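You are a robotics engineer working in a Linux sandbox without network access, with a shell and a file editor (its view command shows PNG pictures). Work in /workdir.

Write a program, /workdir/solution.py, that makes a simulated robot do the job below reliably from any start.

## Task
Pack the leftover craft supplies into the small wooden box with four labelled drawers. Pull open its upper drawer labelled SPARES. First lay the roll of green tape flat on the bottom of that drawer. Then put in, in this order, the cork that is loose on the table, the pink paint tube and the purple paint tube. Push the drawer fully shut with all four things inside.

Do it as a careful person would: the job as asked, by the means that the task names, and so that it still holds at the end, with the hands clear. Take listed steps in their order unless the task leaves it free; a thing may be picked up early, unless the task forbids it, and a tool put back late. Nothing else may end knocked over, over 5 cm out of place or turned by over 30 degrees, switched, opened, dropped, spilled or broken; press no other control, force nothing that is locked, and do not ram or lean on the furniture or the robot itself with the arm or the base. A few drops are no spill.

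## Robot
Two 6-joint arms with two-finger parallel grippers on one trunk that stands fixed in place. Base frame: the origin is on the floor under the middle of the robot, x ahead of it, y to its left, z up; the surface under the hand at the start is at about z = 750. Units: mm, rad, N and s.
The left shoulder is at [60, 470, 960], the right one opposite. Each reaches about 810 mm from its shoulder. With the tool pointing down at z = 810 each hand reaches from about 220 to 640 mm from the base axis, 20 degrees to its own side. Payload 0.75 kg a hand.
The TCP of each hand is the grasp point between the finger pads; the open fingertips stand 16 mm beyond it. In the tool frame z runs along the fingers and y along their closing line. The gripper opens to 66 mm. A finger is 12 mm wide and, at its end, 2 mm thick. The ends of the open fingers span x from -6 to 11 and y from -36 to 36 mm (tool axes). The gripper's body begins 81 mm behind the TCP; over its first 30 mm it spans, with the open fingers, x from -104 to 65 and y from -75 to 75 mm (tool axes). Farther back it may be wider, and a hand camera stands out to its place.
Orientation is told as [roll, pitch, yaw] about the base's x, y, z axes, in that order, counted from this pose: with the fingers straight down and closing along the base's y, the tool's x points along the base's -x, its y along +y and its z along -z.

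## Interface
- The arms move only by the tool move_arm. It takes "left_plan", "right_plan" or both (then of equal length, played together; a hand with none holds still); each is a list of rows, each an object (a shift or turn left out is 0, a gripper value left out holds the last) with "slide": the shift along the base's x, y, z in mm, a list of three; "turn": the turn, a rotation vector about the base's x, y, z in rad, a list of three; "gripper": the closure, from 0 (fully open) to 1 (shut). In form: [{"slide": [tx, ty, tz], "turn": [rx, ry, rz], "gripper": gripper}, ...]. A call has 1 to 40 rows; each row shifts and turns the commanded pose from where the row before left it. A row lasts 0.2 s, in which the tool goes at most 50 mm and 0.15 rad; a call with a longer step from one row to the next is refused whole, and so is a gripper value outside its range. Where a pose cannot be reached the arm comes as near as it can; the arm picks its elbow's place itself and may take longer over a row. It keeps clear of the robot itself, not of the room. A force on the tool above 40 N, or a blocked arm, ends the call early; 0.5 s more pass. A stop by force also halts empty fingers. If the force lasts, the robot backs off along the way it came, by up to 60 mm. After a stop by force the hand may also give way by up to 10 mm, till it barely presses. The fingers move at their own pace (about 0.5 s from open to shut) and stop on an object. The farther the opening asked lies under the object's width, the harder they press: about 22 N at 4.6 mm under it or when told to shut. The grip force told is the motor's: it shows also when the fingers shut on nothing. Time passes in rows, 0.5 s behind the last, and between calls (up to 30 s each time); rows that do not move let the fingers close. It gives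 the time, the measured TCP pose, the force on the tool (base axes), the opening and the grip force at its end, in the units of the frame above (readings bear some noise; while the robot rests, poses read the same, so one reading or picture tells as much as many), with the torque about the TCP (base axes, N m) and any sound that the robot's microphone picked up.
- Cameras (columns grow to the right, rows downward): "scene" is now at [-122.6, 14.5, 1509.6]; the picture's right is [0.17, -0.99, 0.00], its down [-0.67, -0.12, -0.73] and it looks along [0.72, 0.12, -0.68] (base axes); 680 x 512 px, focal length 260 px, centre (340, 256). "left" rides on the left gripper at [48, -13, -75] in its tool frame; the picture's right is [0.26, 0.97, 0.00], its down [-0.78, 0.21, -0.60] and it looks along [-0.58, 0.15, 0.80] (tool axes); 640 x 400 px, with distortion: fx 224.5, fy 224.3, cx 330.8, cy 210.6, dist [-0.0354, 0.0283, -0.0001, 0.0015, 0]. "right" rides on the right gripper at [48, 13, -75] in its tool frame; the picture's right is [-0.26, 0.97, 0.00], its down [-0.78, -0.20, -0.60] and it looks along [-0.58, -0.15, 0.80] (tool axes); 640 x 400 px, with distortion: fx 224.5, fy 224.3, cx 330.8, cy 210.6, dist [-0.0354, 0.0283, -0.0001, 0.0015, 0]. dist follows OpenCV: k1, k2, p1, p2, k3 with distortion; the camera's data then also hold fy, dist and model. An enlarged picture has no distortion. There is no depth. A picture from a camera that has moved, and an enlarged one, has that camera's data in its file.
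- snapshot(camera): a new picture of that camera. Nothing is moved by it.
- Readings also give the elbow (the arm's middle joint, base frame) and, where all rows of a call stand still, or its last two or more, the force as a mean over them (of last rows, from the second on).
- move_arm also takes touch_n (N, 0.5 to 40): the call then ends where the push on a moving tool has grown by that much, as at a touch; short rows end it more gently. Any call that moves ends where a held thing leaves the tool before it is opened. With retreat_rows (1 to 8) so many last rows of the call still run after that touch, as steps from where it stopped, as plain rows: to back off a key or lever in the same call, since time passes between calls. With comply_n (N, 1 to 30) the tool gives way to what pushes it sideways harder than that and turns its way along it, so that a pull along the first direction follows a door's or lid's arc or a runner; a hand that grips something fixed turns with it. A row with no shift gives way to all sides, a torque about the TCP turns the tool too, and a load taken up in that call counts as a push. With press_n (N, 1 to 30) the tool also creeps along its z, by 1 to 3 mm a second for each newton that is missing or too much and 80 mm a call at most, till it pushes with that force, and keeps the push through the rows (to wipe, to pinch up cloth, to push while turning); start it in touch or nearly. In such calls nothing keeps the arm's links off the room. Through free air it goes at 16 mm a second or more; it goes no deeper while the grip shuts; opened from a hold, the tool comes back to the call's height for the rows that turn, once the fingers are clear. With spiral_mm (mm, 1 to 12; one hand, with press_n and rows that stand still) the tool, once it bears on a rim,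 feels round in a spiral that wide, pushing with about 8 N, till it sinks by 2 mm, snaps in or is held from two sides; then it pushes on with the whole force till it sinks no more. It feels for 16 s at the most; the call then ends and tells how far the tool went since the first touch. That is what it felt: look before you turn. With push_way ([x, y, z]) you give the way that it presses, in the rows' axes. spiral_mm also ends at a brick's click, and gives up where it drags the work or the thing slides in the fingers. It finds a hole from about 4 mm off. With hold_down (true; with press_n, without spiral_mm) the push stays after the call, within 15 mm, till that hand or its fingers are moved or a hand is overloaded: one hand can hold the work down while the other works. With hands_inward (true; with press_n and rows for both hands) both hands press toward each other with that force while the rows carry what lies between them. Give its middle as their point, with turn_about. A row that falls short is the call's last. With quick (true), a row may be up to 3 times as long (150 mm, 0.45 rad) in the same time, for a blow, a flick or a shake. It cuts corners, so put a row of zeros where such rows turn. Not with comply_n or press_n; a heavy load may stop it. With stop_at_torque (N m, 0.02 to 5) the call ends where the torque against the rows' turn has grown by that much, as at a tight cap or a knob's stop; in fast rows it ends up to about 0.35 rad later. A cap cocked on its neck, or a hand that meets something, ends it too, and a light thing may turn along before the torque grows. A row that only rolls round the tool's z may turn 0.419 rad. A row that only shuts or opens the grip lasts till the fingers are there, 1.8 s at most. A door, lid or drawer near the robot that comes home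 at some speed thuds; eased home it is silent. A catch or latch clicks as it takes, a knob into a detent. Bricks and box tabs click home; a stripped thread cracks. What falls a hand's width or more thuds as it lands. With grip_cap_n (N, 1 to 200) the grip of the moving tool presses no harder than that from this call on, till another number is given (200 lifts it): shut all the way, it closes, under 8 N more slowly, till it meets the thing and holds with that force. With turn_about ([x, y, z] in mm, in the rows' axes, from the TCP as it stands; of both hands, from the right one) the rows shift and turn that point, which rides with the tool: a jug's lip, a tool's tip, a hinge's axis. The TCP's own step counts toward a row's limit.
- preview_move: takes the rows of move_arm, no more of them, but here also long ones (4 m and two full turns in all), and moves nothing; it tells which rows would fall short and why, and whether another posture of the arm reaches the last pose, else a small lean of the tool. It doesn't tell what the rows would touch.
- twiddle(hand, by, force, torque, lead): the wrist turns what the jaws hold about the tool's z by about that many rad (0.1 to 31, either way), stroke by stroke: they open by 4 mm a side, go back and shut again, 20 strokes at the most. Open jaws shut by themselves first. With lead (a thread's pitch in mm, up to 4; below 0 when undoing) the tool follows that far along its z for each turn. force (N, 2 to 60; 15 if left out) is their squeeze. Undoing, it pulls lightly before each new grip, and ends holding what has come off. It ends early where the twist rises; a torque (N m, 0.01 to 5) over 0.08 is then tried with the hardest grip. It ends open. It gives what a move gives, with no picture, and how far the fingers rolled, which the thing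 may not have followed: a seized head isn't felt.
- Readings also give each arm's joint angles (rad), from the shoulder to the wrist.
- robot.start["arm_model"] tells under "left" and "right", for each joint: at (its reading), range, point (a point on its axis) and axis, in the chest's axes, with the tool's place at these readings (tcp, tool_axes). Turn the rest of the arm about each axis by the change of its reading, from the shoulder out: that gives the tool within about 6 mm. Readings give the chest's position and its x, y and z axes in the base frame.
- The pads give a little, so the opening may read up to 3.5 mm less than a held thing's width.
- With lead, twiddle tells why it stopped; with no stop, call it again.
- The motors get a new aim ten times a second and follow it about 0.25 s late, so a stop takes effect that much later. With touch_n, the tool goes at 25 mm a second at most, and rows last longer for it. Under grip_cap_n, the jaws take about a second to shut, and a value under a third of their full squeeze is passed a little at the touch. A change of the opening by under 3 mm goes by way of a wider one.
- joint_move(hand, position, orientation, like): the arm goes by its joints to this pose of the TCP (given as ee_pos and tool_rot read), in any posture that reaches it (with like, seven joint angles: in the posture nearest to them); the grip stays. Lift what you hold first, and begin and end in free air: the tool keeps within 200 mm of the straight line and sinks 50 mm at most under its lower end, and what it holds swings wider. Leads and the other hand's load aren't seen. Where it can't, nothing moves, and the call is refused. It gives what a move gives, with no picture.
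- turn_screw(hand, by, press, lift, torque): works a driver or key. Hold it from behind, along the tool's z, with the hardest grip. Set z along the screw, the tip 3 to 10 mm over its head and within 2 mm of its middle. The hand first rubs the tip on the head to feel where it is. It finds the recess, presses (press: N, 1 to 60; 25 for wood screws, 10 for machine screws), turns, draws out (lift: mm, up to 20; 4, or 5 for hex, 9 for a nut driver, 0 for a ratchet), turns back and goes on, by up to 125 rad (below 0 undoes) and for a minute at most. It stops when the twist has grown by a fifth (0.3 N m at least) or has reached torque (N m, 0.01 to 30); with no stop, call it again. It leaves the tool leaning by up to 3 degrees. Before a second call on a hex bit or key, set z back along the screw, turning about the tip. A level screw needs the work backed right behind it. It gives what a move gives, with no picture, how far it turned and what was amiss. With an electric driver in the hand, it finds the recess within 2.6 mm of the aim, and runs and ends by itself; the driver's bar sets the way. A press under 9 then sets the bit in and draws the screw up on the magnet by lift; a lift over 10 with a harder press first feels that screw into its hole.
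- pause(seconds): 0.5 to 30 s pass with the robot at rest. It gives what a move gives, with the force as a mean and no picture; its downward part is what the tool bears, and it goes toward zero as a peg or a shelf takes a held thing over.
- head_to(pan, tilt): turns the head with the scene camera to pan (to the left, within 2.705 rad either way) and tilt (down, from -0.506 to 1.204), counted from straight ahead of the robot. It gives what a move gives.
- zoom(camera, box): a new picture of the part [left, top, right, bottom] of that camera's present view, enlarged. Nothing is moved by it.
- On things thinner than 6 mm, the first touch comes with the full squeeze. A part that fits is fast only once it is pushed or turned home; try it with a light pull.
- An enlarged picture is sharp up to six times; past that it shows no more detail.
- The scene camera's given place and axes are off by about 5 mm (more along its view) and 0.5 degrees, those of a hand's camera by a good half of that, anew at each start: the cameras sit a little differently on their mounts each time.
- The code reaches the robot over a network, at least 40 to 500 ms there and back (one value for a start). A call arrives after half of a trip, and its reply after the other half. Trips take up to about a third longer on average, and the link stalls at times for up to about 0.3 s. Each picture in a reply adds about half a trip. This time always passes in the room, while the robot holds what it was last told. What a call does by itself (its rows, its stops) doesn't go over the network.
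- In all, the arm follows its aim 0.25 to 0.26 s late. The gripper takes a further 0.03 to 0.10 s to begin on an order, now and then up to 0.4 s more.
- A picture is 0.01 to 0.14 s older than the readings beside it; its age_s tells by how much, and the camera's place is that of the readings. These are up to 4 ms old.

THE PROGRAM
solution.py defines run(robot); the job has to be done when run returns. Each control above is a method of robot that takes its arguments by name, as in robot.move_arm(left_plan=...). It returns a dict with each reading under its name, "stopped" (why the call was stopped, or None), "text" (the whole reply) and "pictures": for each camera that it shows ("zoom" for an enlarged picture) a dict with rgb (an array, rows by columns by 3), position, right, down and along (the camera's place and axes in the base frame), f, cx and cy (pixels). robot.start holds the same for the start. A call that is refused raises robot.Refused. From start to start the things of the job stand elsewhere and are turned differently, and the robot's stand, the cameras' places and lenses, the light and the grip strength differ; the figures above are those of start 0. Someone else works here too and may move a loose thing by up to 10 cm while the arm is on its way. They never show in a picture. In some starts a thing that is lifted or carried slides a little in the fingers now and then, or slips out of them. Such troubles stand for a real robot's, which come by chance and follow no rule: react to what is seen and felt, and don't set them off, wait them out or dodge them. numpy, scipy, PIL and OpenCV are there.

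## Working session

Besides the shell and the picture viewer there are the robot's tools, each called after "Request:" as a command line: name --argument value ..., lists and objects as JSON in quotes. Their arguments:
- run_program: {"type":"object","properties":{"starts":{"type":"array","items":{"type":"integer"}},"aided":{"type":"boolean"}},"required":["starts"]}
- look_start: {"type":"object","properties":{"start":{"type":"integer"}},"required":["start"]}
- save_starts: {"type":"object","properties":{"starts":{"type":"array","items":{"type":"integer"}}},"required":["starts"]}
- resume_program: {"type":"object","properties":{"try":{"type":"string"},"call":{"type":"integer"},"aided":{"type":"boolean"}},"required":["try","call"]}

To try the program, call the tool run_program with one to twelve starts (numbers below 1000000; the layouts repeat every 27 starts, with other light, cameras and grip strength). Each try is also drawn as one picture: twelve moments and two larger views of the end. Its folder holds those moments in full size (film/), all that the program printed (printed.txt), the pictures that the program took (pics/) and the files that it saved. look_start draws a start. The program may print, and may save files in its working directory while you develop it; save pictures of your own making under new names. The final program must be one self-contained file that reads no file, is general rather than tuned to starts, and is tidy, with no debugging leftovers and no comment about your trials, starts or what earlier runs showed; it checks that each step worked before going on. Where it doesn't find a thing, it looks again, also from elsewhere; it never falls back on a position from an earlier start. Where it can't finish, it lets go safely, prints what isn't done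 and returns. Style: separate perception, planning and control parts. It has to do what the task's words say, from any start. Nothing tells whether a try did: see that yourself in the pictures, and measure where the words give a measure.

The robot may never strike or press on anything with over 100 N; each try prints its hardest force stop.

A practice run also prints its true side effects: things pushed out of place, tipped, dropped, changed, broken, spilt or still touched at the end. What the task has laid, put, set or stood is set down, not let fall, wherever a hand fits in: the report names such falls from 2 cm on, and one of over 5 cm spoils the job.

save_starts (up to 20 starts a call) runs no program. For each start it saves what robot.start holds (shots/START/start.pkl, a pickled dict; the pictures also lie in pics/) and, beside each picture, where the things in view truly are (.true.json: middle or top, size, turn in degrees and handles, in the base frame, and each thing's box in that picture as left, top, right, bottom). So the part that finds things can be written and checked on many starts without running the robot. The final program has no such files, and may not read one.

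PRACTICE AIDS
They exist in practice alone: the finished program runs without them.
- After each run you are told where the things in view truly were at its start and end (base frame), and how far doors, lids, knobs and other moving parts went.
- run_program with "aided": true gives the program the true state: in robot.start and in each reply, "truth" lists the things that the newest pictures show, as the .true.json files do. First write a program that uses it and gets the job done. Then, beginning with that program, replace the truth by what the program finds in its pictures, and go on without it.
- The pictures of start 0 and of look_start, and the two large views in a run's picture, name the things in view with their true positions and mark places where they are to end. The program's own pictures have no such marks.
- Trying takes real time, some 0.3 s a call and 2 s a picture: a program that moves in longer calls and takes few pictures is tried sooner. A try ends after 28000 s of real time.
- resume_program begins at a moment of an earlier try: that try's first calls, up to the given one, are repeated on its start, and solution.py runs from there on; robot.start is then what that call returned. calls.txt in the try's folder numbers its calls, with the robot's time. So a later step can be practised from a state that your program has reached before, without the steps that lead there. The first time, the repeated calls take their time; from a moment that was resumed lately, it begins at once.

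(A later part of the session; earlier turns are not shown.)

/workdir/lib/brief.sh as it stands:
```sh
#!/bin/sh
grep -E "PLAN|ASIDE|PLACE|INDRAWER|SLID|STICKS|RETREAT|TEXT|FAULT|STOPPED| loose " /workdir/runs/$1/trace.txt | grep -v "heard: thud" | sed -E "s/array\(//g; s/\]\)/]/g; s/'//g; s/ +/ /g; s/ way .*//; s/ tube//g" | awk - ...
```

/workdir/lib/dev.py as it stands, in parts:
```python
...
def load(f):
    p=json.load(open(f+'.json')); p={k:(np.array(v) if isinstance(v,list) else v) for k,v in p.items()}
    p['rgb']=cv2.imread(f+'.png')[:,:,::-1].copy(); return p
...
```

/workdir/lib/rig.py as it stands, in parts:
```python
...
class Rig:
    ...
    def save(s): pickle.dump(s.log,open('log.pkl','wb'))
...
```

Request:
run_program --starts '[202,212,213,214,215,216,217,218,219,220,221,222]'

```text
start 202: the program ran to its end; ended at 374 s after 202 calls; force stops 0; side effects: none; picture: runs/023_start202/film.png
truly, at the start (base frame, mm): spares drawer middle [594.0, -1.0, 867.0], slid to 0.0 (shut 0.0, open 95.0); insulating tape middle [275.0, 202.0, 759.0], turned -91.0 degrees; bottle cork middle [411.0, 269.0, 766.0], turned -74.0 degrees; pink paint tube middle [484.0, -149.0, 754.0], turned -90.0 degrees; purple paint tube middle [454.0, -240.0, 755.0], turned -90.0 degrees; pink paint tube cap middle [440.0, -149.0, 757.0], turned -90.0 degrees; purple paint tube cap middle [409.0, -240.0, 758.0], turned -90.0 degrees; tubes drawer middle [594.0, 101.0, 867.0], slid to 0.0 (shut 0.0, open 95.0); mini drawer chest middle [600.0, 50.0, 835.0], turned -90.0 degrees; kitchen scale tare button middle [522.0, 271.0, 769.0], slid to -0.0 (shut 0.0, open 2.0); corks drawer middle [594.0, 101.0, 785.0], slid to 0.0 (shut 0.0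, open 95.0)
truly, at the end (base frame, mm): spares drawer middle [598.0, 1.0, 867.0], slid to 0.0 (shut 0.0, open 95.0); insulating tape middle [591.0, 3.0, 854.0], turned 130.0 degrees; bottle cork middle [592.0, 5.0, 862.0], turned -14.0 degrees; pink paint tube middle [610.0, 26.0, 867.0], turned -83.0 degrees; purple paint tube middle [613.0, 8.0, 880.0], turned -97.0 degrees; yellow sand jar lid middle [545.0, -325.0, 755.0], turned -90.0 degrees
truly, parts that move: spares drawer slides from 0 (shut) to 95 (open) mm: 0 at the start, 0 to 94 on the way, 0 at the end; tubes drawer slides from 0 (shut) to 95 (open) mm: 0 at the start, 0 to 0 on the way, 0 at the end; kitchen scale tare button slides from 0 (shut) to 2 (open) mm: -0 at the start, -0 to -0 on the way, -0 at the end; corks drawer slides from 0 (shut) to 95 (open) mm: 0 at the start, 0 to 0 on the way, -0 at the end; sticks drawer slides from 0 (shut) to 95 (open) mm: 0 at the start, 0 to 0.3 on the way, 0.3 at the end; dial turns from 0 (shut) to 355 (open) degrees: 0 at the start, 0 to 0 on the way, 0 at the end
Done: all four things are in the drawer, and it is shut.
real 745 s, cpu 62 s

start 212: the program ran to its end; ended at 480 s after 243 calls; force stops 0; side effects: none; picture: runs/023_start212/film.png
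truly, at the start (base frame, mm): spares drawer middle [644.0, 49.0, 867.0], slid to 0.0 (shut 0.0, open 95.0); insulating tape middle [317.0, 260.0, 759.0], turned 172.0 degrees; bottle cork middle [396.0, 234.0, 766.0], turned 126.0 degrees; pink paint tube middle [534.0, -99.0, 754.0], turned -90.0 degrees; purple paint tube middle [504.0, -190.0, 755.0], turned -90.0 degrees; purple paint tube cap middle [459.0, -190.0, 758.0], turned -90.0 degrees; pink paint tube cap middle [490.0, -99.0, 757.0], turned -90.0 degrees
truly, at the end (base frame, mm): spares drawer middle [644.0, 49.0, 867.0], slid to -0.0 (shut 0.0, open 95.0); insulating tape middle [638.0, 55.0, 854.0], turned -43.0 degrees; bottle cork middle [638.0, 53.0, 861.0], turned 109.0 degrees
truly, parts that move: spares drawer slides from 0 (shut) to 95 (open) mm: 0 at the start, 0 to 93.5 on the way, -0 at the end; small-tools drawer slides from 0 (shut) to 320 (open) mm: 0 at the start, 0 to 0 on the way, 0 at the end; tubes drawer slides from 0 (shut) to 95 (open) mm: 0 at the start, 0 to 0.1 on the way, 0.1 at the end; kitchen scale tare button slides from 0 (shut) to 2 (open) mm: -0 at the start, -0 to -0 on the way, -0 at the end; corks drawer slides from 0 (shut) to 95 (open) mm: 0 at the start, 0 to 0.3 on the way, 0.3 at the end; sticks drawer slides from 0 (shut) to 95 (open) mm: 0 at the start, 0 to 0 on the way, 0 at the end; dial turns from 0 (shut) to 355 (open) degrees: 0 at the start, 0 to 0 on the way, 0 at the end; paper drawer slides from 0 (shut) to 320 (open) mm: 0 at the start, 0 to 0 on the way, 0 at the end
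Done: all four things are in the drawer, and it is shut.
real 938 s, cpu 112 s

start 213: the program ran to its end; ended at 444 s after 235 calls; force stops 0; side effects: none; picture: runs/023_start213/film.png
truly, at the start (base frame, mm): spares drawer middle [594.0, -1.0, 867.0], slid to 0.0 (shut 0.0, open 95.0); insulating tape middle [359.0, 290.0, 759.0], turned 39.0 degrees; bottle cork middle [466.0, 138.0, 766.0], turned -8.0 degrees; pink paint tube middle [484.0, -149.0, 754.0], turned -90.0 degrees; purple paint tube middle [454.0, -240.0, 755.0], turned -90.0 degrees; pink paint tube cap middle [440.0, -149.0, 757.0], turned -90.0 degrees; purple paint tube cap middle [409.0, -240.0, 758.0], turned -90.0 degrees; tubes drawer middle [594.0, 101.0, 867.0], slid to 0.0 (shut 0.0, open 95.0); mini drawer chest middle [600.0, 50.0, 835.0], turned -90.0 degrees; kitchen scale tare button middle [522.0, 271.0, 769.0], slid to -0.0 (shut 0.0, open 2.0); corks drawer middle [594.0, 101.0, 785.0], slid to 0.0 (shut 0.0, open 95.0)
truly, at the end (base frame, mm): spares drawer middle [595.0, -1.0, 867.0], slid to -0.0 (shut 0.0, open 95.0); insulating tape middle [576.0, -8.0, 854.0], turned 71.0 degrees; bottle cork middle [578.0, -7.0, 860.0], turned -34.0 degrees; purple paint tube middle [610.0, 29.0, 854.0], turned -92.0 degrees; yellow sand jar lid middle [545.0, -325.0, 755.0], turned -90.0 degrees
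truly, parts that move: spares drawer slides from 0 (shut) to 95 (open) mm: 0 at the start, 0 to 93.2 on the way, -0 at the end; tubes drawer slides from 0 (shut) to 95 (open) mm: 0 at the start, 0 to 0 on the way, 0 at the end; kitchen scale tare button slides from 0 (shut) to 2 (open) mm: -0 at the start, -0 to -0 on the way, -0 at the end; corks drawer slides from 0 (shut) to 95 (open) mm: 0 at the start, 0 to 0 on the way, 0 at the end; sticks drawer slides from 0 (shut) to 95 (open) mm: 0 at the start, 0 to 0 on the way, 0 at the end; dial turns from 0 (shut) to 355 (open) degrees: 0 at the start, 0 to 0 on the way, 0 at the end
Looking again: the fingers missed the pink tube
Done: all four things are in the drawer, and it is shut.
real 841 s, cpu 91 s

start 214: the program ran to its end; ended at 375 s after 213 calls; force stops 0; side effects: none; picture: runs/023_start214/film.png
truly, at the start (base frame, mm): spares drawer middle [594.0, -1.0, 867.0], slid to 0.0 (shut 0.0, open 95.0); insulating tape middle [374.0, 357.0, 759.0], turned -171.0 degrees; bottle cork middle [383.0, 163.0, 766.0], turned -172.0 degrees; pink paint tube middle [484.0, -149.0, 754.0], turned -90.0 degrees; purple paint tube middle [453.0, -240.0, 755.0], turned -90.0 degrees; pink paint tube cap middle [440.0, -149.0, 757.0], turned -90.0 degrees; purple paint tube cap middle [409.0, -240.0, 758.0], turned -90.0 degrees; tubes drawer middle [594.0, 101.0, 867.0], slid to 0.0 (shut 0.0, open 95.0); mini drawer chest middle [600.0, 50.0, 835.0], turned -90.0 degrees; kitchen scale tare button middle [522.0, 270.0, 769.0], slid to -0.0 (shut 0.0, open 2.0); corks drawer middle [594.0, 101.0, 785.0], slid to 0.0 (shut 0.0, open 95.0)
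truly, at the end (base frame, mm): spares drawer middle [594.0, -1.0, 867.0], slid to -0.0 (shut 0.0, open 95.0); insulating tape middle [580.0, -5.0, 854.0], turned 22.0 degrees; bottle cork middle [578.0, -13.0, 860.0], turned 170.0 degrees; pink paint tube middle [600.0, 14.0, 868.0], turned -68.0 degrees; yellow sand jar lid middle [545.0, -325.0, 755.0], turned -90.0 degrees
truly, parts that move: spares drawer slides from 0 (shut) to 95 (open) mm: 0 at the start, 0 to 95 on the way, -0 at the end; tubes drawer slides from 0 (shut) to 95 (open) mm: 0 at the start, 0 to 0.2 on the way, 0.2 at the end; kitchen scale tare button slides from 0 (shut) to 2 (open) mm: -0 at the start, -0 to -0 on the way, -0 at the end; corks drawer slides from 0 (shut) to 95 (open) mm: 0 at the start, 0 to 0 on the way, 0 at the end; sticks drawer slides from 0 (shut) to 95 (open) mm: 0 at the start, 0 to 0 on the way, 0 at the end; dial turns from 0 (shut) to 355 (open) degrees: 0 at the start, 0 to 0 on the way, 0 at the end
Done: all four things are in the drawer, and it is shut.
real 710 s, cpu 70 s

start 215: the program ran to its end; ended at 386 s after 217 calls; force stops 0; side effects: none; picture: runs/023_start215/film.png
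truly, at the start (base frame, mm): spares drawer middle [594.0, -51.0, 867.0], slid to 0.0 (shut 0.0, open 95.0); insulating tape middle [382.0, 179.0, 759.0], turned -23.0 degrees; bottle cork middle [482.0, 129.0, 766.0], turned 38.0 degrees; pink paint tube middle [484.0, -199.0, 754.0], turned -90.0 degrees; purple paint tube middle [454.0, -290.0, 755.0], turned -90.0 degrees; pink paint tube cap middle [440.0, -199.0, 757.0], turned -90.0 degrees; purple paint tube cap middle [409.0, -290.0, 758.0], turned -90.0 degrees; tubes drawer middle [594.0, 51.0, 867.0], slid to 0.0 (shut 0.0, open 95.0); mini drawer chest middle [600.0, 0.0, 835.0], turned -90.0 degrees; kitchen scale tare button middle [522.0, 221.0, 769.0], slid to -0.0 (shut 0.0, open 2.0); corks drawer middle [594.0, 51.0, 785.0], slid to 0.0 (shut 0.0, open 95.0); sticks drawer middle [594.0, -51.0, 785.0], slid to 0.0 (shut 0.0, open 95.0)
truly, at the end (base frame, mm): spares drawer middle [594.0, -49.0, 867.0], slid to -0.0 (shut 0.0, open 95.0); insulating tape middle [592.0, -53.0, 854.0], turned -152.0 degrees; bottle cork middle [591.0, -56.0, 860.0], turned 109.0 degrees; pink paint tube middle [602.0, -33.0, 867.0], turned -89.0 degrees; purple paint tube middle [608.0, -39.0, 876.0], turned -120.0 degrees; yellow sand jar lid middle [545.0, -375.0, 755.0], turned -90.0 degrees; yellow sand jar middle [625.0, -435.0, 789.0], turned -98.0 degrees
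truly, parts that move: spares drawer slides from 0 (shut) to 95 (open) mm: 0 at the start, 0 to 94 on the way, -0 at the end; tubes drawer slides from 0 (shut) to 95 (open) mm: 0 at the start, 0 to 0 on the way, 0 at the end; kitchen scale tare button slides from 0 (shut) to 2 (open) mm: -0 at the start, -0 to -0 on the way, -0 at the end; corks drawer slides from 0 (shut) to 95 (open) mm: 0 at the start, 0 to 0 on the way, 0 at the end; sticks drawer slides from 0 (shut) to 95 (open) mm: 0 at the start, 0 to 0.2 on the way, 0.2 at the end; dial turns from 0 (shut) to 355 (open) degrees: 0 at the start, 0 to 0 on the way, 0 at the end; banding wheel plate turns from 0 (shut) to 360 (open) degrees: -0 at the start, -0 to -0 on the way, -0 at the end
Looking again: the cork is no longer where it was
Done: all four things are in the drawer, and it is shut.
real 823 s, cpu 88 s

start 216: the program ran to its end; ended at 543 s after 260 calls; force stops 0; side effects: none; picture: runs/023_start216/film.png
truly, at the start (base frame, mm): spares drawer middle [594.0, 49.0, 867.0], slid to 0.0 (shut 0.0, open 95.0); insulating tape middle [312.0, 169.0, 759.0], turned 24.0 degrees; bottle cork middle [388.0, 124.0, 766.0], turned -141.0 degrees; pink paint tube middle [484.0, -99.0, 754.0], turned -90.0 degrees; purple paint tube middle [454.0, -190.0, 755.0], turned -90.0 degrees; purple paint tube cap middle [409.0, -190.0, 758.0], turned -90.0 degrees; pink paint tube cap middle [440.0, -99.0, 757.0], turned -90.0 degrees; tubes drawer middle [594.0, 151.0, 867.0], slid to 0.0 (shut 0.0, open 95.0); mini drawer chest middle [600.0, 100.0, 835.0], turned -90.0 degrees
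truly, at the end (base frame, mm): spares drawer middle [594.0, 50.0, 867.0], slid to 0.0 (shut 0.0, open 95.0); insulating tape middle [573.0, 48.0, 854.0], turned -99.0 degrees; bottle cork middle [571.0, 54.0, 861.0], turned -59.0 degrees; kitchen scale tare button middle [522.0, 320.0, 769.0], slid to -0.0 (shut 0.0, open 2.0)
truly, parts that move: spares drawer slides from 0 (shut) to 95 (open) mm: 0 at the start, 0 to 95 on the way, 0 at the end; tubes drawer slides from 0 (shut) to 95 (open) mm: 0 at the start, 0 to 0 on the way, 0 at the end; kitchen scale tare button slides from 0 (shut) to 2 (open) mm: -0 at the start, -0 to -0 on the way, -0 at the end; corks drawer slides from 0 (shut) to 95 (open) mm: 0 at the start, 0 to 0 on the way, 0 at the end; sticks drawer slides from 0 (shut) to 95 (open) mm: 0 at the start, 0 to 0.1 on the way, 0.1 at the end; dial turns from 0 (shut) to 355 (open) degrees: 0 at the start, 0 to 0 on the way, 0 at the end
Looking again: the cork is no longer where it was
Done: all four things are in the drawer, and it is shut.
real 989 s, cpu 114 s

start 217: the program ran to its end; ended at 381 s after 217 calls; force stops 1, the hardest at 40 N; side effects: none; picture: runs/023_start217/film.png
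truly, at the start (base frame, mm): spares drawer middle [594.0, -1.0, 867.0], slid to 0.0 (shut 0.0, open 95.0); insulating tape middle [370.0, 315.0, 759.0], turned 125.0 degrees; bottle cork middle [429.0, 239.0, 766.0], turned -152.0 degrees; pink paint tube middle [484.0, -149.0, 754.0], turned -90.0 degrees; purple paint tube middle [453.0, -240.0, 755.0], turned -90.0 degrees; pink paint tube cap middle [440.0, -149.0, 757.0], turned -90.0 degrees; purple paint tube cap middle [409.0, -240.0, 758.0], turned -90.0 degrees; tubes drawer middle [594.0, 101.0, 867.0], slid to 0.0 (shut 0.0, open 95.0); mini drawer chest middle [600.0, 50.0, 835.0], turned -90.0 degrees; kitchen scale tare button middle [522.0, 270.0, 769.0], slid to -0.0 (shut 0.0, open 2.0); corks drawer middle [594.0, 101.0, 785.0], slid to 0.0 (shut 0.0, open 95.0)
truly, at the end (base frame, mm): spares drawer middle [593.0, -1.0, 867.0], slid to 0.1 (shut 0.0, open 95.0); insulating tape middle [591.0, 3.0, 854.0], turned -87.0 degrees; mini spares top [594.0, -1.0, 844.0], turned -90.0 degrees; bottle cork middle [590.0, 3.0, 861.0], turned 46.0 degrees; pink paint tube middle [607.0, 26.0, 867.0], turned -85.0 degrees; purple paint tube middle [607.0, -36.0, 854.0], turned -82.0 degrees; yellow sand jar lid middle [545.0, -325.0, 755.0], turned -90.0 degrees; yellow sand jar middle [625.0, -385.0, 789.0], turned -98.0 degrees
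truly, parts that move: spares drawer slides from 0 (shut) to 95 (open) mm: 0 at the start, 0 to 92.2 on the way, 0.1 at the end; tubes drawer slides from 0 (shut) to 95 (open) mm: 0 at the start, 0 to 0.1 on the way, 0.1 at the end; kitchen scale tare button slides from 0 (shut) to 2 (open) mm: -0 at the start, -0 to -0 on the way, -0 at the end; corks drawer slides from 0 (shut) to 95 (open) mm: 0 at the start, 0 to 0.1 on the way, 0.1 at the end; sticks drawer slides from 0 (shut) to 95 (open) mm: 0 at the start, 0 to 0 on the way, 0 at the end; dial turns from 0 (shut) to 355 (open) degrees: 0 at the start, 0 to 0 on the way, 0 at the end
157 STOPPED take<pack
Looking again: stopped in row 5 (right hand): the force on the tool passed its limit at 40 N (the readings are from after the stop); the commanded pose is now the measured one
Done: all four things are in the drawer, and it is shut.
real 743 s, cpu 69 s

start 218: the program ran to its end; ended at 434 s after 199 calls; force stops 0; side effects: none; picture: runs/023_start218/film.png
truly, at the start (base frame, mm): spares drawer middle [644.0, -1.0, 867.0], slid to 0.0 (shut 0.0, open 95.0); insulating tape middle [417.0, 363.0, 759.0], turned 22.0 degrees; bottle cork middle [496.0, 244.0, 766.0], turned -123.0 degrees; pink paint tube middle [534.0, -149.0, 754.0], turned -90.0 degrees; purple paint tube middle [504.0, -240.0, 755.0], turned -90.0 degrees; pink paint tube cap middle [490.0, -149.0, 757.0], turned -90.0 degrees; purple paint tube cap middle [459.0, -240.0, 758.0], turned -90.0 degrees; tubes drawer middle [644.0, 101.0, 867.0], slid to 0.0 (shut 0.0, open 95.0)
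truly, at the end (base frame, mm): spares drawer middle [645.0, -1.0, 867.0], slid to -0.0 (shut 0.0, open 95.0); insulating tape middle [641.0, -7.0, 854.0], turned -5.0 degrees; bottle cork middle [645.0, -14.0, 861.0], turned -126.0 degrees; pink paint tube middle [655.0, 21.0, 867.0], turned -80.0 degrees; purple paint tube middle [659.0, 6.0, 870.0], turned -81.0 degrees
truly, parts that move: spares drawer slides from 0 (shut) to 95 (open) mm: 0 at the start, 0 to 93.4 on the way, -0 at the end; tubes drawer slides from 0 (shut) to 95 (open) mm: 0 at the start, 0 to 0.1 on the way, 0 at the end; kitchen scale tare button slides from 0 (shut) to 2 (open) mm: -0 at the start, -0 to -0 on the way, -0 at the end; small-tools drawer slides from 0 (shut) to 320 (open) mm: 0 at the start, 0 to 0 on the way, 0 at the end; corks drawer slides from 0 (shut) to 95 (open) mm: 0 at the start, 0 to 0 on the way, 0 at the end; sticks drawer slides from 0 (shut) to 95 (open) mm: 0 at the start, 0 to 0 on the way, 0 at the end; dial turns from 0 (shut) to 355 (open) degrees: 0 at the start, 0 to 0 on the way, 0 at the end; paper drawer slides from 0 (shut) to 320 (open) mm: 0 at the start, 0 to 0 on the way, 0 at the end
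Done: all four things are in the drawer, and it is shut.
real 851 s, cpu 72 s

start 219: the program ran to its end; ended at 372 s after 200 calls; force stops 0; side effects: none; picture: runs/023_start219/film.png
truly, at the start (base frame, mm): spares drawer middle [644.0, -1.0, 867.0], slid to 0.0 (shut 0.0, open 95.0); insulating tape middle [399.0, 324.0, 759.0], turned -107.0 degrees; bottle cork middle [480.0, 144.0, 766.0], turned -5.0 degrees; pink paint tube middle [534.0, -149.0, 754.0], turned -90.0 degrees; purple paint tube middle [503.0, -240.0, 755.0], turned -90.0 degrees; pink paint tube cap middle [490.0, -149.0, 757.0], turned -90.0 degrees; purple paint tube cap middle [459.0, -240.0, 758.0], turned -90.0 degrees; tubes drawer middle [644.0, 101.0, 867.0], slid to 0.0 (shut 0.0, open 95.0)
truly, at the end (base frame, mm): spares drawer middle [645.0, -1.0, 867.0], slid to -0.0 (shut 0.0, open 95.0); insulating tape middle [634.0, -4.0, 854.0], turned 63.0 degrees; bottle cork middle [634.0, -10.0, 862.0], turned 15.0 degrees; purple paint tube middle [644.0, 4.0, 874.0], turned -99.0 degrees
truly, parts that move: spares drawer slides from 0 (shut) to 95 (open) mm: 0 at the start, 0 to 93 on the way, -0 at the end; tubes drawer slides from 0 (shut) to 95 (open) mm: 0 at the start, 0 to 0 on the way, 0 at the end; kitchen scale tare button slides from 0 (shut) to 2 (open) mm: -0 at the start, -0 to -0 on the way, -0 at the end; small-tools drawer slides from 0 (shut) to 320 (open) mm: 0 at the start, 0 to 0 on the way, 0 at the end; corks drawer slides from 0 (shut) to 95 (open) mm: 0 at the start, 0 to 0 on the way, 0 at the end; sticks drawer slides from 0 (shut) to 95 (open) mm: 0 at the start, 0 to 0.1 on the way, 0.1 at the end; dial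 turns from 0 (shut) to 355 (open) degrees: 0 at the start, 0 to 0 on the way, 0 at the end; paper drawer slides from 0 (shut) to 320 (open) mm: 0 at the start, 0 to 0 on the way, 0 at the end
Done: all four things are in the drawer, and it is shut.
real 730 s, cpu 80 s

start 220: the program ran to its end; ended at 646 s after 307 calls; force stops 0; side effects: none; picture: runs/023_start220/film.png
truly, at the start (base frame, mm): spares drawer middle [644.0, 49.0, 867.0], slid to 0.0 (shut 0.0, open 95.0); insulating tape middle [308.0, 203.0, 759.0], turned -8.0 degrees; bottle cork middle [515.0, 139.0, 766.0], turned -130.0 degrees; pink paint tube middle [534.0, -99.0, 754.0], turned -90.0 degrees; purple paint tube middle [504.0, -190.0, 755.0], turned -90.0 degrees; purple paint tube cap middle [459.0, -190.0, 758.0], turned -90.0 degrees; pink paint tube cap middle [490.0, -99.0, 757.0], turned -90.0 degrees; tubes drawer middle [644.0, 151.0, 867.0], slid to 0.0 (shut 0.0, open 95.0)
truly, at the end (base frame, mm): spares drawer middle [644.0, 49.0, 867.0], slid to -0.0 (shut 0.0, open 95.0); insulating tape middle [627.0, 49.0, 854.0], turned -145.0 degrees; bottle cork middle [624.0, 50.0, 862.0], turned 170.0 degrees; purple paint tube middle [660.0, 16.0, 862.0], turned -97.0 degrees
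truly, parts that move: spares drawer slides from 0 (shut) to 95 (open) mm: 0 at the start, 0 to 94.2 on the way, -0 at the end; tubes drawer slides from 0 (shut) to 95 (open) mm: 0 at the start, 0 to 0 on the way, 0 at the end; small-tools drawer slides from 0 (shut) to 320 (open) mm: 0 at the start, 0 to 0 on the way, 0 at the end; kitchen scale tare button slides from 0 (shut) to 2 (open) mm: -0 at the start, -0 to -0 on the way, -0 at the end; corks drawer slides from 0 (shut) to 95 (open) mm: 0 at the start, 0 to 0 on the way, 0 at the end; sticks drawer slides from 0 (shut) to 95 (open) mm: 0 at the start, 0 to 0 on the way, 0 at the end; dial turns from 0 (shut) to 355 (open) degrees: 0 at the start, 0 to 0 on the way, 0 at the end; paper drawer slides from 0 (shut) to 320 (open) mm: 0 at the start, 0 to 0 on the way, 0 at the end
Looking again: the tape is no longer where it was
Done: all four things are in the drawer, and it is shut.
real 1166 s, cpu 158 s

start 221: the program ran to its end; ended at 449 s after 227 calls; force stops 0; side effects: none; picture: runs/023_start221/film.png
truly, at the start (base frame, mm): spares drawer middle [594.0, -51.0, 867.0], slid to 0.0 (shut 0.0, open 95.0); insulating tape middle [379.0, 108.0, 759.0], turned -3.0 degrees; bottle cork middle [438.0, 162.0, 766.0], turned 61.0 degrees; pink paint tube middle [484.0, -199.0, 754.0], turned -90.0 degrees; purple paint tube middle [454.0, -290.0, 755.0], turned -90.0 degrees; purple paint tube cap middle [409.0, -290.0, 758.0], turned -90.0 degrees; pink paint tube cap middle [440.0, -199.0, 757.0], turned -90.0 degrees; tubes drawer middle [594.0, 51.0, 867.0], slid to 0.0 (shut 0.0, open 95.0); yellow sand jar lid middle [545.0, -375.0, 755.0], turned -90.0 degrees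; mini drawer chest middle [600.0, 0.0, 835.0], turned -90.0 degrees; kitchen scale tare button middle [522.0, 221.0, 769.0], slid to -0.0 (shut 0.0, open 2.0); sticks drawer middle [594.0, -51.0, 785.0], slid to 0.0 (shut 0.0, open 95.0); corks drawer middle [594.0, 51.0, 785.0], slid to 0.0 (shut 0.0, open 95.0)
truly, at the end (base frame, mm): spares drawer middle [595.0, -49.0, 867.0], slid to -0.0 (shut 0.0, open 95.0); insulating tape middle [575.0, -47.0, 854.0], turned 34.0 degrees; bottle cork middle [574.0, -50.0, 861.0], turned 26.0 degrees; pink paint tube middle [613.0, -73.0, 861.0], turned -90.0 degrees; purple paint tube middle [610.0, -33.0, 869.0], turned -91.0 degrees; yellow sand jar lid middle [545.0, -375.0, 755.0], turned -90.0 degrees; yellow sand jar middle [625.0, -435.0, 789.0], turned -98.0 degrees
truly, parts that move: spares drawer slides from 0 (shut) to 95 (open) mm: 0 at the start, 0 to 94.8 on the way, -0 at the end; tubes drawer slides from 0 (shut) to 95 (open) mm: 0 at the start, 0 to 0.1 on the way, 0.1 at the end; kitchen scale tare button slides from 0 (shut) to 2 (open) mm: -0 at the start, -0 to -0 on the way, -0 at the end; sticks drawer slides from 0 (shut) to 95 (open) mm: 0 at the start, 0 to 0 on the way, 0 at the end; corks drawer slides from 0 (shut) to 95 (open) mm: 0 at the start, 0 to 0 on the way, 0 at the end; dial turns from 0 (shut) to 355 (open) degrees: 0 at the start, 0 to 0 on the way, 0 at the end
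Done: all four things are in the drawer, and it is shut.
real 868 s, cpu 91 s

start 222: the program ran to its end; ended at 495 s after 217 calls; force stops 0; side effects: none; picture: runs/023_start222/film.png
truly, at the start (base frame, mm): spares drawer middle [644.0, -1.0, 867.0], slid to 0.0 (shut 0.0, open 95.0); insulating tape middle [393.0, 269.0, 759.0], turned 14.0 degrees; bottle cork middle [468.0, 160.0, 766.0], turned 126.0 degrees; pink paint tube middle [534.0, -149.0, 754.0], turned -90.0 degrees; purple paint tube middle [503.0, -240.0, 755.0], turned -90.0 degrees; pink paint tube cap middle [490.0, -149.0, 757.0], turned -90.0 degrees; purple paint tube cap middle [459.0, -240.0, 758.0], turned -90.0 degrees; tubes drawer middle [644.0, 101.0, 867.0], slid to 0.0 (shut 0.0, open 95.0)
truly, at the end (base frame, mm): spares drawer middle [644.0, -1.0, 867.0], slid to 0.0 (shut 0.0, open 95.0); insulating tape middle [644.0, 6.0, 854.0], turned 173.0 degrees; bottle cork middle [647.0, 1.0, 862.0], turned 77.0 degrees; pink paint tube middle [653.0, 32.0, 867.0], turned 88.0 degrees; purple paint tube middle [642.0, 18.0, 870.0], turned 88.0 degrees
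truly, parts that move: spares drawer slides from 0 (shut) to 95 (open) mm: 0 at the start, 0 to 93.3 on the way, 0 at the end; tubes drawer slides from 0 (shut) to 95 (open) mm: 0 at the start, 0 to 0.1 on the way, 0.1 at the end; small-tools drawer slides from 0 (shut) to 320 (open) mm: 0 at the start, 0 to 0 on the way, 0 at the end; kitchen scale tare button slides from 0 (shut) to 2 (open) mm: -0 at the start, -0 to -0 on the way, -0 at the end; corks drawer slides from 0 (shut) to 95 (open) mm: 0 at the start, 0 to 0.1 on the way, 0.1 at the end; sticks drawer slides from 0 (shut) to 95 (open) mm: 0 at the start, 0 to 0 on the way, 0 at the end; dial turns from 0 (shut) to 355 (open) degrees: 0 at the start, 0 to 0 on the way, 0 at the end; paper drawer slides from 0 (shut) to 320 (open) mm: 0 at the start, 0 to 0 on the way, 0 at the end
Looking again: the tape is no longer where it was
Done: all four things are in the drawer, and it is shut.
real 890 s, cpu 85 s
```

```bash
cd /workdir; for s in 202 212 213 214 215 216 217 218 219 220 221 222; do echo "== $s"; lib/brief.sh 023_start$s | grep -vE " loose |PLAN tape|PLACE tape|PLAN cork|PLACE cork|INDRAWER (tape|cork)"; grep "chest moved" runs/023_start$s/trace.txt | tail -1; done
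```

```text
== 202
116 PLAN pink (right, 6.2, , lean 29, steep 1.00)
129 PLACE pink cost 3.6 fall 5.6 at [-23. -29.6 123.6] ypr [ 3.9 17.7 21.8]
145 INDRAWER pink (0.78 0.84, [-20.3, -27.5, 119.8], top 128, tilt 0)
149 PLAN purple (right, 10.2, , lean 36, steep 0.99)
162 PLACE purple cost 8.3 fall 12.7 at [-22.4 -49. 131.6] ypr [ 0.5 14.7 9.9]
178 INDRAWER purple (0.63 0.77, [-12.4, -49.5, 134.4], top 149, tilt 24)
201 chest moved [ 2.2  2.  -0.  -0.   0.  -0.3] total [ 4.5  2.2 -0.  -0.   0.   0.1]
== 212
114 ASIDE pink (right, 1.3, skew 0, lean 19)
114 PLAN pink (right, 1.3, aside, lean 19, steep 0.68)
138 PLAN pink (left, 13.5, , lean 27, steep 0.57)
150 PLACE pink cost 10.7 fall 11.5 at [-22.7 -64.9 129.5] ypr [ 1.3 16.1 -26.7]
165 INDRAWER pink (0.77 0.77, [-23.2, -67.3, 118.6], top 127, tilt 4)
169 ASIDE purple (right, 1.3, skew 0, lean 14)
169 PLAN purple (right, 1.3, aside, lean 14, steep 0.97)
192 PLAN purple (left, 15.0, , lean 29, steep 0.54)
204 PLACE purple cost 11.9 fall 13.7 at [-21.7 -62.6 132.6] ypr [ -3. 12.6 -21.1]
219 INDRAWER purple (0.74 0.86, [-23.3, -65.6, 128.5], top 144, tilt 6)
242 chest moved [-0.2 -0.5 -0.   0.  -0.   0.2] total [-0.3 -0.8 -0.  -0.   0.   0.2]
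== 213
118 PLAN pink (right, 7.2, , lean 36, steep 0.99)
130 PLACE pink cost 5.3 fall 8.2 at [-35.6 -34.5 124.7] ypr [12.1 25.1 20.3]
146 INDRAWER pink (0.60 0.77, [-33.5, -39.8, 143.3], top 167, tilt 35)
146 STICKS OUT
155 INDRAWER pink (0.60 0.85, [-38.1, -40.8, 150.1], top 169, tilt 30)
155 STICKS OUT
155 PLAN pink (left, 18.1, , lean 9, steep 0.80)
169 RETREAT the fingers missed the pink
179 INDRAWER pink (0.56 0.55, [-42.1, -20.4, 99.4], top 107, tilt 29)
183 PLAN purple (right, 11.1, , lean 39, steep 0.98)
196 PLACE purple cost 8.7 fall 11.5 at [-28.9 -41.9 130.3] ypr [10.8 19. 7.3]
212 INDRAWER purple (0.63 0.79, [-17.6, -22.3, 118.3], top 132, tilt 42)
234 chest moved [ 0.8 -1.1 -0.  -0.  -0.   0.4] total [ 0.8 -0.8 -0.  -0.   0.   0.3]
== 214
125 PLAN pink (right, 12.7, , lean 42, steep 0.97)
137 PLACE pink cost 9.3 fall 12.8 at [-33.1 -37.6 130.8] ypr [15.7 16.3 3.9]
154 INDRAWER pink (0.72 0.86, [-29.7, -39.7, 125.8], top 136, tilt 11)
158 PLAN purple (right, 14.6, , lean 32, steep 1.00)
171 PLACE purple cost 12.9 fall 16.1 at [-23.9 -49.9 134.9] ypr [ 1.1 13.5 12.4]
187 INDRAWER purple (0.52 0.73, [-10.8, -52.1, 120.6], top 154, tilt 32)
212 chest moved [ 0.5 -0.7 -0.  -0.   0.   0.2] total [ 0.5  0.5 -0.  -0.   0.  -0.1]
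== 215
96 RETREAT the cork is no longer where it was
132 PLAN pink (right, 5.3, , lean 22, steep 0.65)
144 PLACE pink cost 4.3 fall 8.6 at [-30. -35.9 126.6] ypr [-3.4 20. 17. ]
159 INDRAWER pink (0.75 0.77, [-25. , -35. , 117.5], top 125, tilt 3)
163 PLAN purple (right, 9.7, , lean 8, steep 0.94)
175 PLACE purple cost 8.0 fall 11.3 at [-23.6 -40.2 130.1] ypr [-22. 16.5 20.4]
191 INDRAWER purple (0.72 0.91, [-17.8, -39.3, 126. ], top 138, tilt 11)
216 chest moved [ 0.6  0.3  0.  -0.   0.  -0. ] total [ 1.   2.4 -0.  -0.   0.  -0.5]
== 216
88 RETREAT the cork is no longer where it was
125 ASIDE pink (right, 0.8, skew 0, lean 21)
125 PLAN pink (right, 0.8, aside, lean 21, steep 0.66)
150 PLAN pink (left, 7.4, , lean 4, steep 0.91)
163 PLACE pink cost 6.2 fall 9.5 at [-30.4 -58. 127.5] ypr [ 32.6 15.4 -15.4]
179 INDRAWER pink (0.74 0.78, [-26.6, -55.8, 118.1], top 125, tilt 3)
183 ASIDE purple (right, 0.8, skew 0, lean 19)
183 PLAN purple (right, 0.8, aside, lean 19, steep 0.69)
206 PLAN purple (left, 9.6, , lean 3, steep 0.91)
218 PLACE purple cost 9.2 fall 13.2 at [-34.5 -52.7 132.1] ypr [ 36.6 12.9 -13.4]
234 INDRAWER purple (0.79 0.92, [-28.7, -51. , 126.9], top 142, tilt 7)
259 chest moved [ 0.5 -0.4 -0.   0.   0.   0.2] total [ 0.2  1.  -0.   0.   0.  -0.4]
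== 217
115 PLAN pink (right, 11.1, , lean 32, steep 1.00)
127 PLACE pink cost 8.8 fall 9.7 at [-19.5 -29.3 127.7] ypr [ 4.2 18.9 21. ]
143 INDRAWER pink (0.69 0.81, [-17.3, -25.7, 136.9], top 155, tilt 55)
147 PLAN purple (right, 14.3, , lean 34, steep 0.99)
157 STOPPED stopped in row 5 (right hand): the force on the tool passed its limit at 40 N (the readings are from after the stop); the commanded pose i
160 RETREAT stopped in row 5 (right hand): the force on the tool passed its limit at 40 N (the readings are from after the stop); the commanded pose i
165 PLAN purple (right, 14.6, , lean 20, steep 0.67)
178 PLACE purple cost 13.6 fall 16.3 at [-22.2 -54.3 135.2] ypr [-26.9 10.6 20.5]
193 INDRAWER purple (0.73 0.93, [-12.3, -58.8, 128.7], top 145, tilt 8)
216 chest moved [ 0.1 -0.3 -0.  -0.   0.   0.2] total [-0.9 -0.7 -0.  -0.   0.   0.2]
== 218
115 PLAN pink (right, 21.8, , lean 41, steep 0.36)
127 PLACE pink cost 13.0 fall 12.9 at [-21.3 -37.1 130.9] ypr [ 2.8 18.8 29. ]
142 INDRAWER pink (0.73 0.88, [-23.1, -32.2, 126.6], top 140, tilt 6)
146 PLAN purple (right, 21.4, , lean 42, steep 0.97)
159 PLACE purple cost 17.8 fall 18.9 at [-22.8 -37.1 137.7] ypr [13.5 10. 8.2]
175 INDRAWER purple (0.62 0.88, [-19.2, -43.2, 135. ], top 144, tilt 136)
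198 chest moved [ 0.7 -1.2 -0.  -0.   0.   0.6] total [ 0.5 -0.6 -0.  -0.  -0.   0.4]
== 219
116 PLAN pink (right, 16.3, , lean 12, steep 0.96)
128 PLACE pink cost 13.4 fall 11.5 at [-16.3 -52.2 129.5] ypr [-53.2 25.2 37.3]
144 INDRAWER pink (0.81 0.94, [ -4.6, -43.7, 118.9], top 129, tilt 68)
148 ASIDE purple (right, 0.7, skew 0, lean 13)
148 PLAN purple (right, 27.8, , lean 40, steep 0.37)
161 PLACE purple cost 19.5 fall 18.3 at [-23.4 -37.8 137.2] ypr [11.6 10.8 15. ]
176 INDRAWER purple (0.71 0.73, [-32. , -45.2, 122.4], top 129, tilt 13)
199 chest moved [ 0.6 -1.2 -0.  -0.  -0.   0.5] total [ 0.6 -0.1 -0.  -0.  -0.   0.1]
== 220
64 RETREAT the tape is no longer where it was
115 ASIDE cork (left, 8.3, skew 11, lean 42)
172 ASIDE pink (right, 1.0, skew 0, lean 20)
172 PLAN pink (right, 1.0, aside, lean 20, steep 0.67)
197 PLAN pink (left, 12.6, , lean 25, steep 0.60)
210 PLACE pink cost 9.8 fall 8.8 at [-21.7 -49.1 126.8] ypr [ 44.7 27.1 -26.4]
225 INDRAWER pink (0.79 0.88, [-13.1, -49.6, 118.9], top 126, tilt 139)
229 ASIDE purple (right, 1.1, skew 0, lean 19)
229 PLAN purple (right, 1.1, aside, lean 19, steep 0.69)
254 PLAN purple (left, 13.8, , lean 28, steep 0.56)
267 PLACE purple cost 11.0 fall 12.7 at [-24.2 -68.2 131.6] ypr [ -8.1 15.3 -21.5]
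269 SLID [-13.7 -1.9 2.2 -2. 19.3 -2.1]
269 PLACE purple cost 19.0 fall 17.3 at [-21.6 -69.4 129.3] ypr [-8.2 23.9 -8.9]
284 INDRAWER purple (0.61 0.81, [-14.7, -80.6, 125.3], top 137, tilt 71)
306 chest moved [ 0.3 -0.2 -0.  -0.  -0.   0.1] total [ 0.1 -0.3 -0.  -0.  -0.   0. ]
== 221
85 ASIDE cork (left, 0.0, skew 35, lean 1)
140 PLAN pink (right, 10.4, , lean 34, steep 0.99)
152 PLACE pink cost 9.3 fall 12.0 at [-29.8 -51.8 130. ] ypr [-1.9 21.7 8.4]
168 INDRAWER pink (0.70 0.87, [-18.1, -72.8, 118.4], top 139, tilt 42)
172 PLAN purple (right, 10.6, , lean 32, steep 1.00)
185 PLACE purple cost 9.6 fall 13.0 at [-29.6 -43.1 131.9] ypr [13.8 17.1 3.3]
201 INDRAWER purple (0.78 0.84, [-20.7, -34.7, 122. ], top 131, tilt 1)
226 chest moved [ 1.6  2.  -0.  -0.  -0.  -0.4] total [ 1.7  2.3  0.  -0.   0.  -0.5]
== 222
62 RETREAT the tape is no longer where it was
132 PLAN pink (right, 16.9, , lean 42, steep 0.97)
144 PLACE pink cost 14.8 fall 17.8 at [-21.4 -33.9 135.8] ypr [10.5 9.3 11.4]
160 INDRAWER pink (0.70 0.76, [-24.2, -19.5, 122.7], top 134, tilt 34)
164 PLAN purple (right, 18.3, , lean 42, steep 0.97)
177 PLACE purple cost 16.3 fall 17.7 at [-21.9 -35.1 136.5] ypr [10.6 10.6 11.4]
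193 INDRAWER purple (0.70 0.68, [-34.3, -32.3, 121. ], top 129, tilt 34)
216 chest moved [ 0.1  0.  -0.  -0.  -0.   0. ] total [-0.2 -0.6 -0.  -0.  -0.   0.2]
```

```bash
cd /workdir; cat > lib/lastlook.py <<'EOF'
"""Montage of the last look into the drawer (scene zoom) and the final zoom of each run."""
import sys,glob,re,json
from PIL import Image, ImageDraw
runs=sys.argv[1:]
cols=4; w,h=450,339
W=Image.new('RGB',(w*cols,h*((len(runs)+cols-1)//cols)))
for k,run in enumerate(runs):
    fs=sorted(glob.glob(f'runs/{run}/pics/*_zoom.png'))
    f_of=lambda f: json.load(open(f[:-3]+'json'))['f']
    top=max(f_of(f) for f in fs)
    f=[f for f in fs if f_of(f)>0.9*top][-1]
    i=Image.open(f).convert('RGB').resize((w,h),Image.LANCZOS)
    ImageDraw.Draw(i).text((4,4),run+' '+f.split('/')[-1],fill=(0,0,0))
    W.paste(i,((k%cols)*w,(k//cols)*h))
W.save('view/a.png')
EOF
python3 lib/lastlook.py $(for s in 202 212 213 214 215 216 217 218 219 220 221 222; do echo 023_start$s; done); awk '$1>=147 && $1<=162' runs/023_start217/trace.txt | cut -c1-200; echo; awk '$1>=128 && $1<=172' runs/023_start213/trace.txt | cut -c1-180
```

```text
147   search purple tube None
147   search purple tube (array([ -78.6, -291.3,    5.9]), 0, '0.73 1.00')
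147 loose {'purple tube': array([ -78.6, -291.3,    5.9])}
147 PLAN purple tube ('right', '14.3', '', 'lean 34', 'steep 0.99')
148 travel<take r 17 [-136.8 -291.5   60.4] err [-10.8  -1.7  -0. ] 2.2 F [-8.6, -7.8, 3.9] w 65.7 el 2.27 
149 take<pack opening 66.0 -> 65.7 tcp [-146.1 -292.9   59.3]
150   fit look_at<take purple tube moved [4.2 0.5 0. ] [ 0.   0.  -0.2] 0.71 1.00
151 take<pack opening 36.2 -> 36.1 tcp [-145.8 -291.9   59.3]
152 take<pack r 4 [-119.8 -290.8   41.4] err [-7.2 -1.2 -1.6] 1.9 F [-8.2, -6.6, 7.3] w 36.1 el 2.21 
153 take<pack r 1 [-119.8 -290.8   41.4] err [-4.9 -1.2 -1.4] 1.8 F [-8.9, -7.5, 6.0] w 36.1 el 2.21 
154 take<pack r 1 [-119.8 -290.8   41.4] err [-3.9 -0.6 -1.7] 1.6 F [-6.9, -7.7, 5.6] w 36.1 el 2.20 
155   fit look_at<take purple tube moved [-0.6 -0.2  0. ] [ 0.  0. -0.] 0.72 1.00
156 take<pack r 3 [-110.3 -291.    26.4] err [-4.4 -1.6 -1.1] 1.4 F [-9.3, -6.8, 6.9] w 36.1 el 2.17 
157 STOPPED stopped in row 5 (right hand): the force on the tool passed its limit at 40 N (the readings are from after the stop); the commanded pose is now the measured one
157 take<pack r 5 [-102.5 -291.    14.8] err [-5.8  1.5  2.9] 1.2 F [1.7, 2.0, -0.2] w 34.9 el 2.16 stopped in row 5 (right hand): the force on the tool passed its limit at 40 N (the readings are from
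159 retreat opening 42.8 -> 43.0 tcp [-108.6 -289.6   17.9]
160 retreat r 7 [-136.8 -291.5   60.4] err [ 0.3  0.5 -1.6] 0.3 F [9.7, 8.4, -9.1] w 43.0 el 2.24 
160 RETREAT stopped in row 5 (right hand): the force on the tool passed its limit at 40 N (the readings are from after the stop); the commanded pose is now the measured one
161 travel<park r 18 [-216.9 -568.9  331.3] err [  2.5 -13.3  -5. ] 4.8 F [0.3, 1.0, -9.8] w 43.0 el 1.85 
162   fit_camera track_chest<inspect_chest ('0.91', array([ 0.,  0., -0.]))
162 chest moved [ 0.  0. -0. -0.  0.  0.] total [-0.9 -0.4 -0.  -0.   0.   0. ]

129 take<pack opening 0 -> 12.3 tcp [ -83.2 -197.2   15.7]
130 take<pack r 4 [ -93.3 -198.1   45.6] err [1.2 1.  1.1] 0.3 F [10.7, 10.6, -10.8] w 12.3 el 1.82 
130 PLACE pink tube cost 5.3 fall 8.2 at [-35.6 -34.5 124.7] ypr [12.1 25.1 20.3] way [-0.2 -0.3  1. ]
131 travel<carry_to r 19 [-76.9 -70.2 233.5] err [ 7.  -6.  -4.5] 3.4 F [-19.7, -19.9, -7.2] w 12.3 el 0.85 
132   fit look_in_hand<carry_to pink tube moved [-0.3 -0.2 -0.7] [-0.1  4.5  2.9] 0.81 0.73
132   fit look_in_hand<carry_to pink tube moved [-0.8  0.6 -0.8] [2.4 6.1 2.8] 0.81 0.73
133   fit_camera track_chest<stow ('0.88', array([ 0.,  0., -0.]))
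133 chest moved [ 0.  0. -0. -0.  0.  0.] total [ 0.   0.3 -0.  -0.   0.  -0. ]
134 stow<pack r 3 [-73.4 -64.3 214.5] err [ 7.7 -5.   1.6] 2.9 F [3.3, 2.6, 8.9] w 12.2 el 0.84 
135 stow<pack r 5 [-68.7 -56.2 188.5] err [ 4.  -5.3 -2.5] 1.8 F [-5.2, -6.9, 4.1] w 12.2 el 0.87 
136 stow<pack r 4 [-64.  -48.1 162.5] err [ 1.6 -1.4 -0.6] 1.3 F [-18.2, -20.7, -0.5] w 12.2 el 0.84 
137 stow<pack r 4 [-61.4 -43.8 148.5] err [1.5 0.4 2.4] 0.8 F [-3.3, -3.9, 4.7] w 12.2 el 0.84 
138 let_go<stow opening 20.9 -> 20.3 tcp [-59.8 -43.4 150.8]
139 stow<pack r 5 [-65.1 -50.  168.5] err [ 0.1  0.5 -0.4] 0.6 F [20.3, 24.6, -1.5] w 20.3 el 0.87 
140 stow<pack r 7 [-76.9 -70.2 233.5] err [ 1.7  0.1 -1. ] 0.5 F [-0.1, -0.2, -9.0] w 20.3 el 0.86 
141 look_in_drawer<stow opening 66.0 -> 65.9 tcp [-74.7 -70.8 235.1]
143 travel<look_in_drawer r 35 [-45.1 -51.  206.3] err [-1.7 -2.4  1. ] 0.8 F [3.1, 2.5, 6.5] w 65.9 el 1.25 
145 travel<park r 20 [-218.7 -571.6  330.9] err [ 4.7 -0.  -1.8] 1.3 F [13.1, -1.5, 5.1] w 65.9 el 1.85 
146 INDRAWER pink tube ('0.60 0.77', array([-33.5, -39.8, 143.3]), 'top 167', 'tilt 35')
146 STICKS OUT
147   fit_camera track_chest<inspect_chest ('0.89', array([ 0., -1., -0.]))
147 chest moved [ 0.  0. -0. -0.  0.  0.] total [ 0.   0.3 -0.  -0.   0.  -0. ]
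148 drawer out 93.4
150   search purple tube None
150   search purple tube (array([ -79.2, -292.1,    5.9]), 0, '0.70 1.00')
150   search pink tube None
150   search pink tube None
150 loose {'purple tube': array([ -79.2, -292.1,    5.9])}
151 look_in_drawer<find opening 66.0 -> 65.5 tcp [-221.6  469.7  334.2]
152 travel<look_in_drawer l 20 [-45.  -51.  206.3] err [-4.7  1.8 -2.3] 1.0 F [-15.0, 15.0, -0.8] w 65.5 el 1.26 
154 travel<park l 20 [-222.8  468.5  330.9] err [ 5.4 -0.6  2.2] 1.1 F [12.6, 1.7, 5.6] w 65.5 el 1.85 
155 INDRAWER pink tube ('0.60 0.85', array([-38.1, -40.8, 150.1]), 'top 169', 'tilt 30')
155 STICKS OUT
155 PLAN pink tube ('left', '18.1', '', 'lean 9', 'steep 0.80')
156 travel<take l 15 [-57.  -37.5 215.2] err [-4.9 -1.6 -0.9] 1.4 F [-14.9, 20.6, -2.1] w 65.5 el 0.98 
157 take<pack opening 66.0 -> 65.5 tcp [-61.6 -39.6 214.4]
158   fit look_at<take pink tube moved [ 7.7 -1.5  0. ] [-0.  -0.  -1.2] 0.60 0.93
159 take<pack opening 20.9 -> 21.1 tcp [-60.6 -41.8 215. ]
160 take<pack l 4 [-37.3 -40.9 195.7] err [-2.2 -0.8 -1.2] 0.7 F [-18.2, 22.4, -4.6] w 21.1 el 0.91 
161 take<pack l 1 [-37.3 -40.9 195.7] err [-1.3 -0.5 -0.5] 0.6 F [-13.5, 17.1, -2.1] w 21.1 el 0.91 
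162   fit look_at<take pink tube moved [ 8.8 -1.3  0. ] [-0.  0.  0.] 0.60 0.90
163 take<pack l 4 [-19.1 -44.  180.4] err [-1.6 -0.9 -0.4] 0.5 F [-20.9, 23.8, -5.4] w 21.1 el 0.80 
164 take<pack l 4 [-11.9 -45.4 168.5] err [-1.5  0.2 -0.7] 0.4 F [-20.5, 23.3, -2.6] w 21.1 el 0.77 
166 take<pack opening 0 -> 0.9 tcp [-13.2 -46.1 167.8]
168 retreat opening 8.9 -> 9.7 tcp [-13.2 -46.3 168.2]
169 retreat l 9 [-57.  -37.5 215.2] err [ 0.6 -2.2  4.5] 0.8 F [17.5, -22.7, 1.3] w 9.7 el 0.94 
169 RETREAT the fingers missed the pink tube
170 travel<park l 15 [-222.8  468.5  330.9] err [8.3 3.  7.7] 0.3 F [11.5, 1.8, 5.5] w 9.7 el 1.81 
171   fit_camera track_chest<inspect_chest ('0.92', array([-0.,  0., -0.]))
171 chest moved [-0.  0. -0. -0.  0. -0.] total [ 0.   0.3 -0.  -0.   0.  -0.1]
172 drawer out 93.6
```

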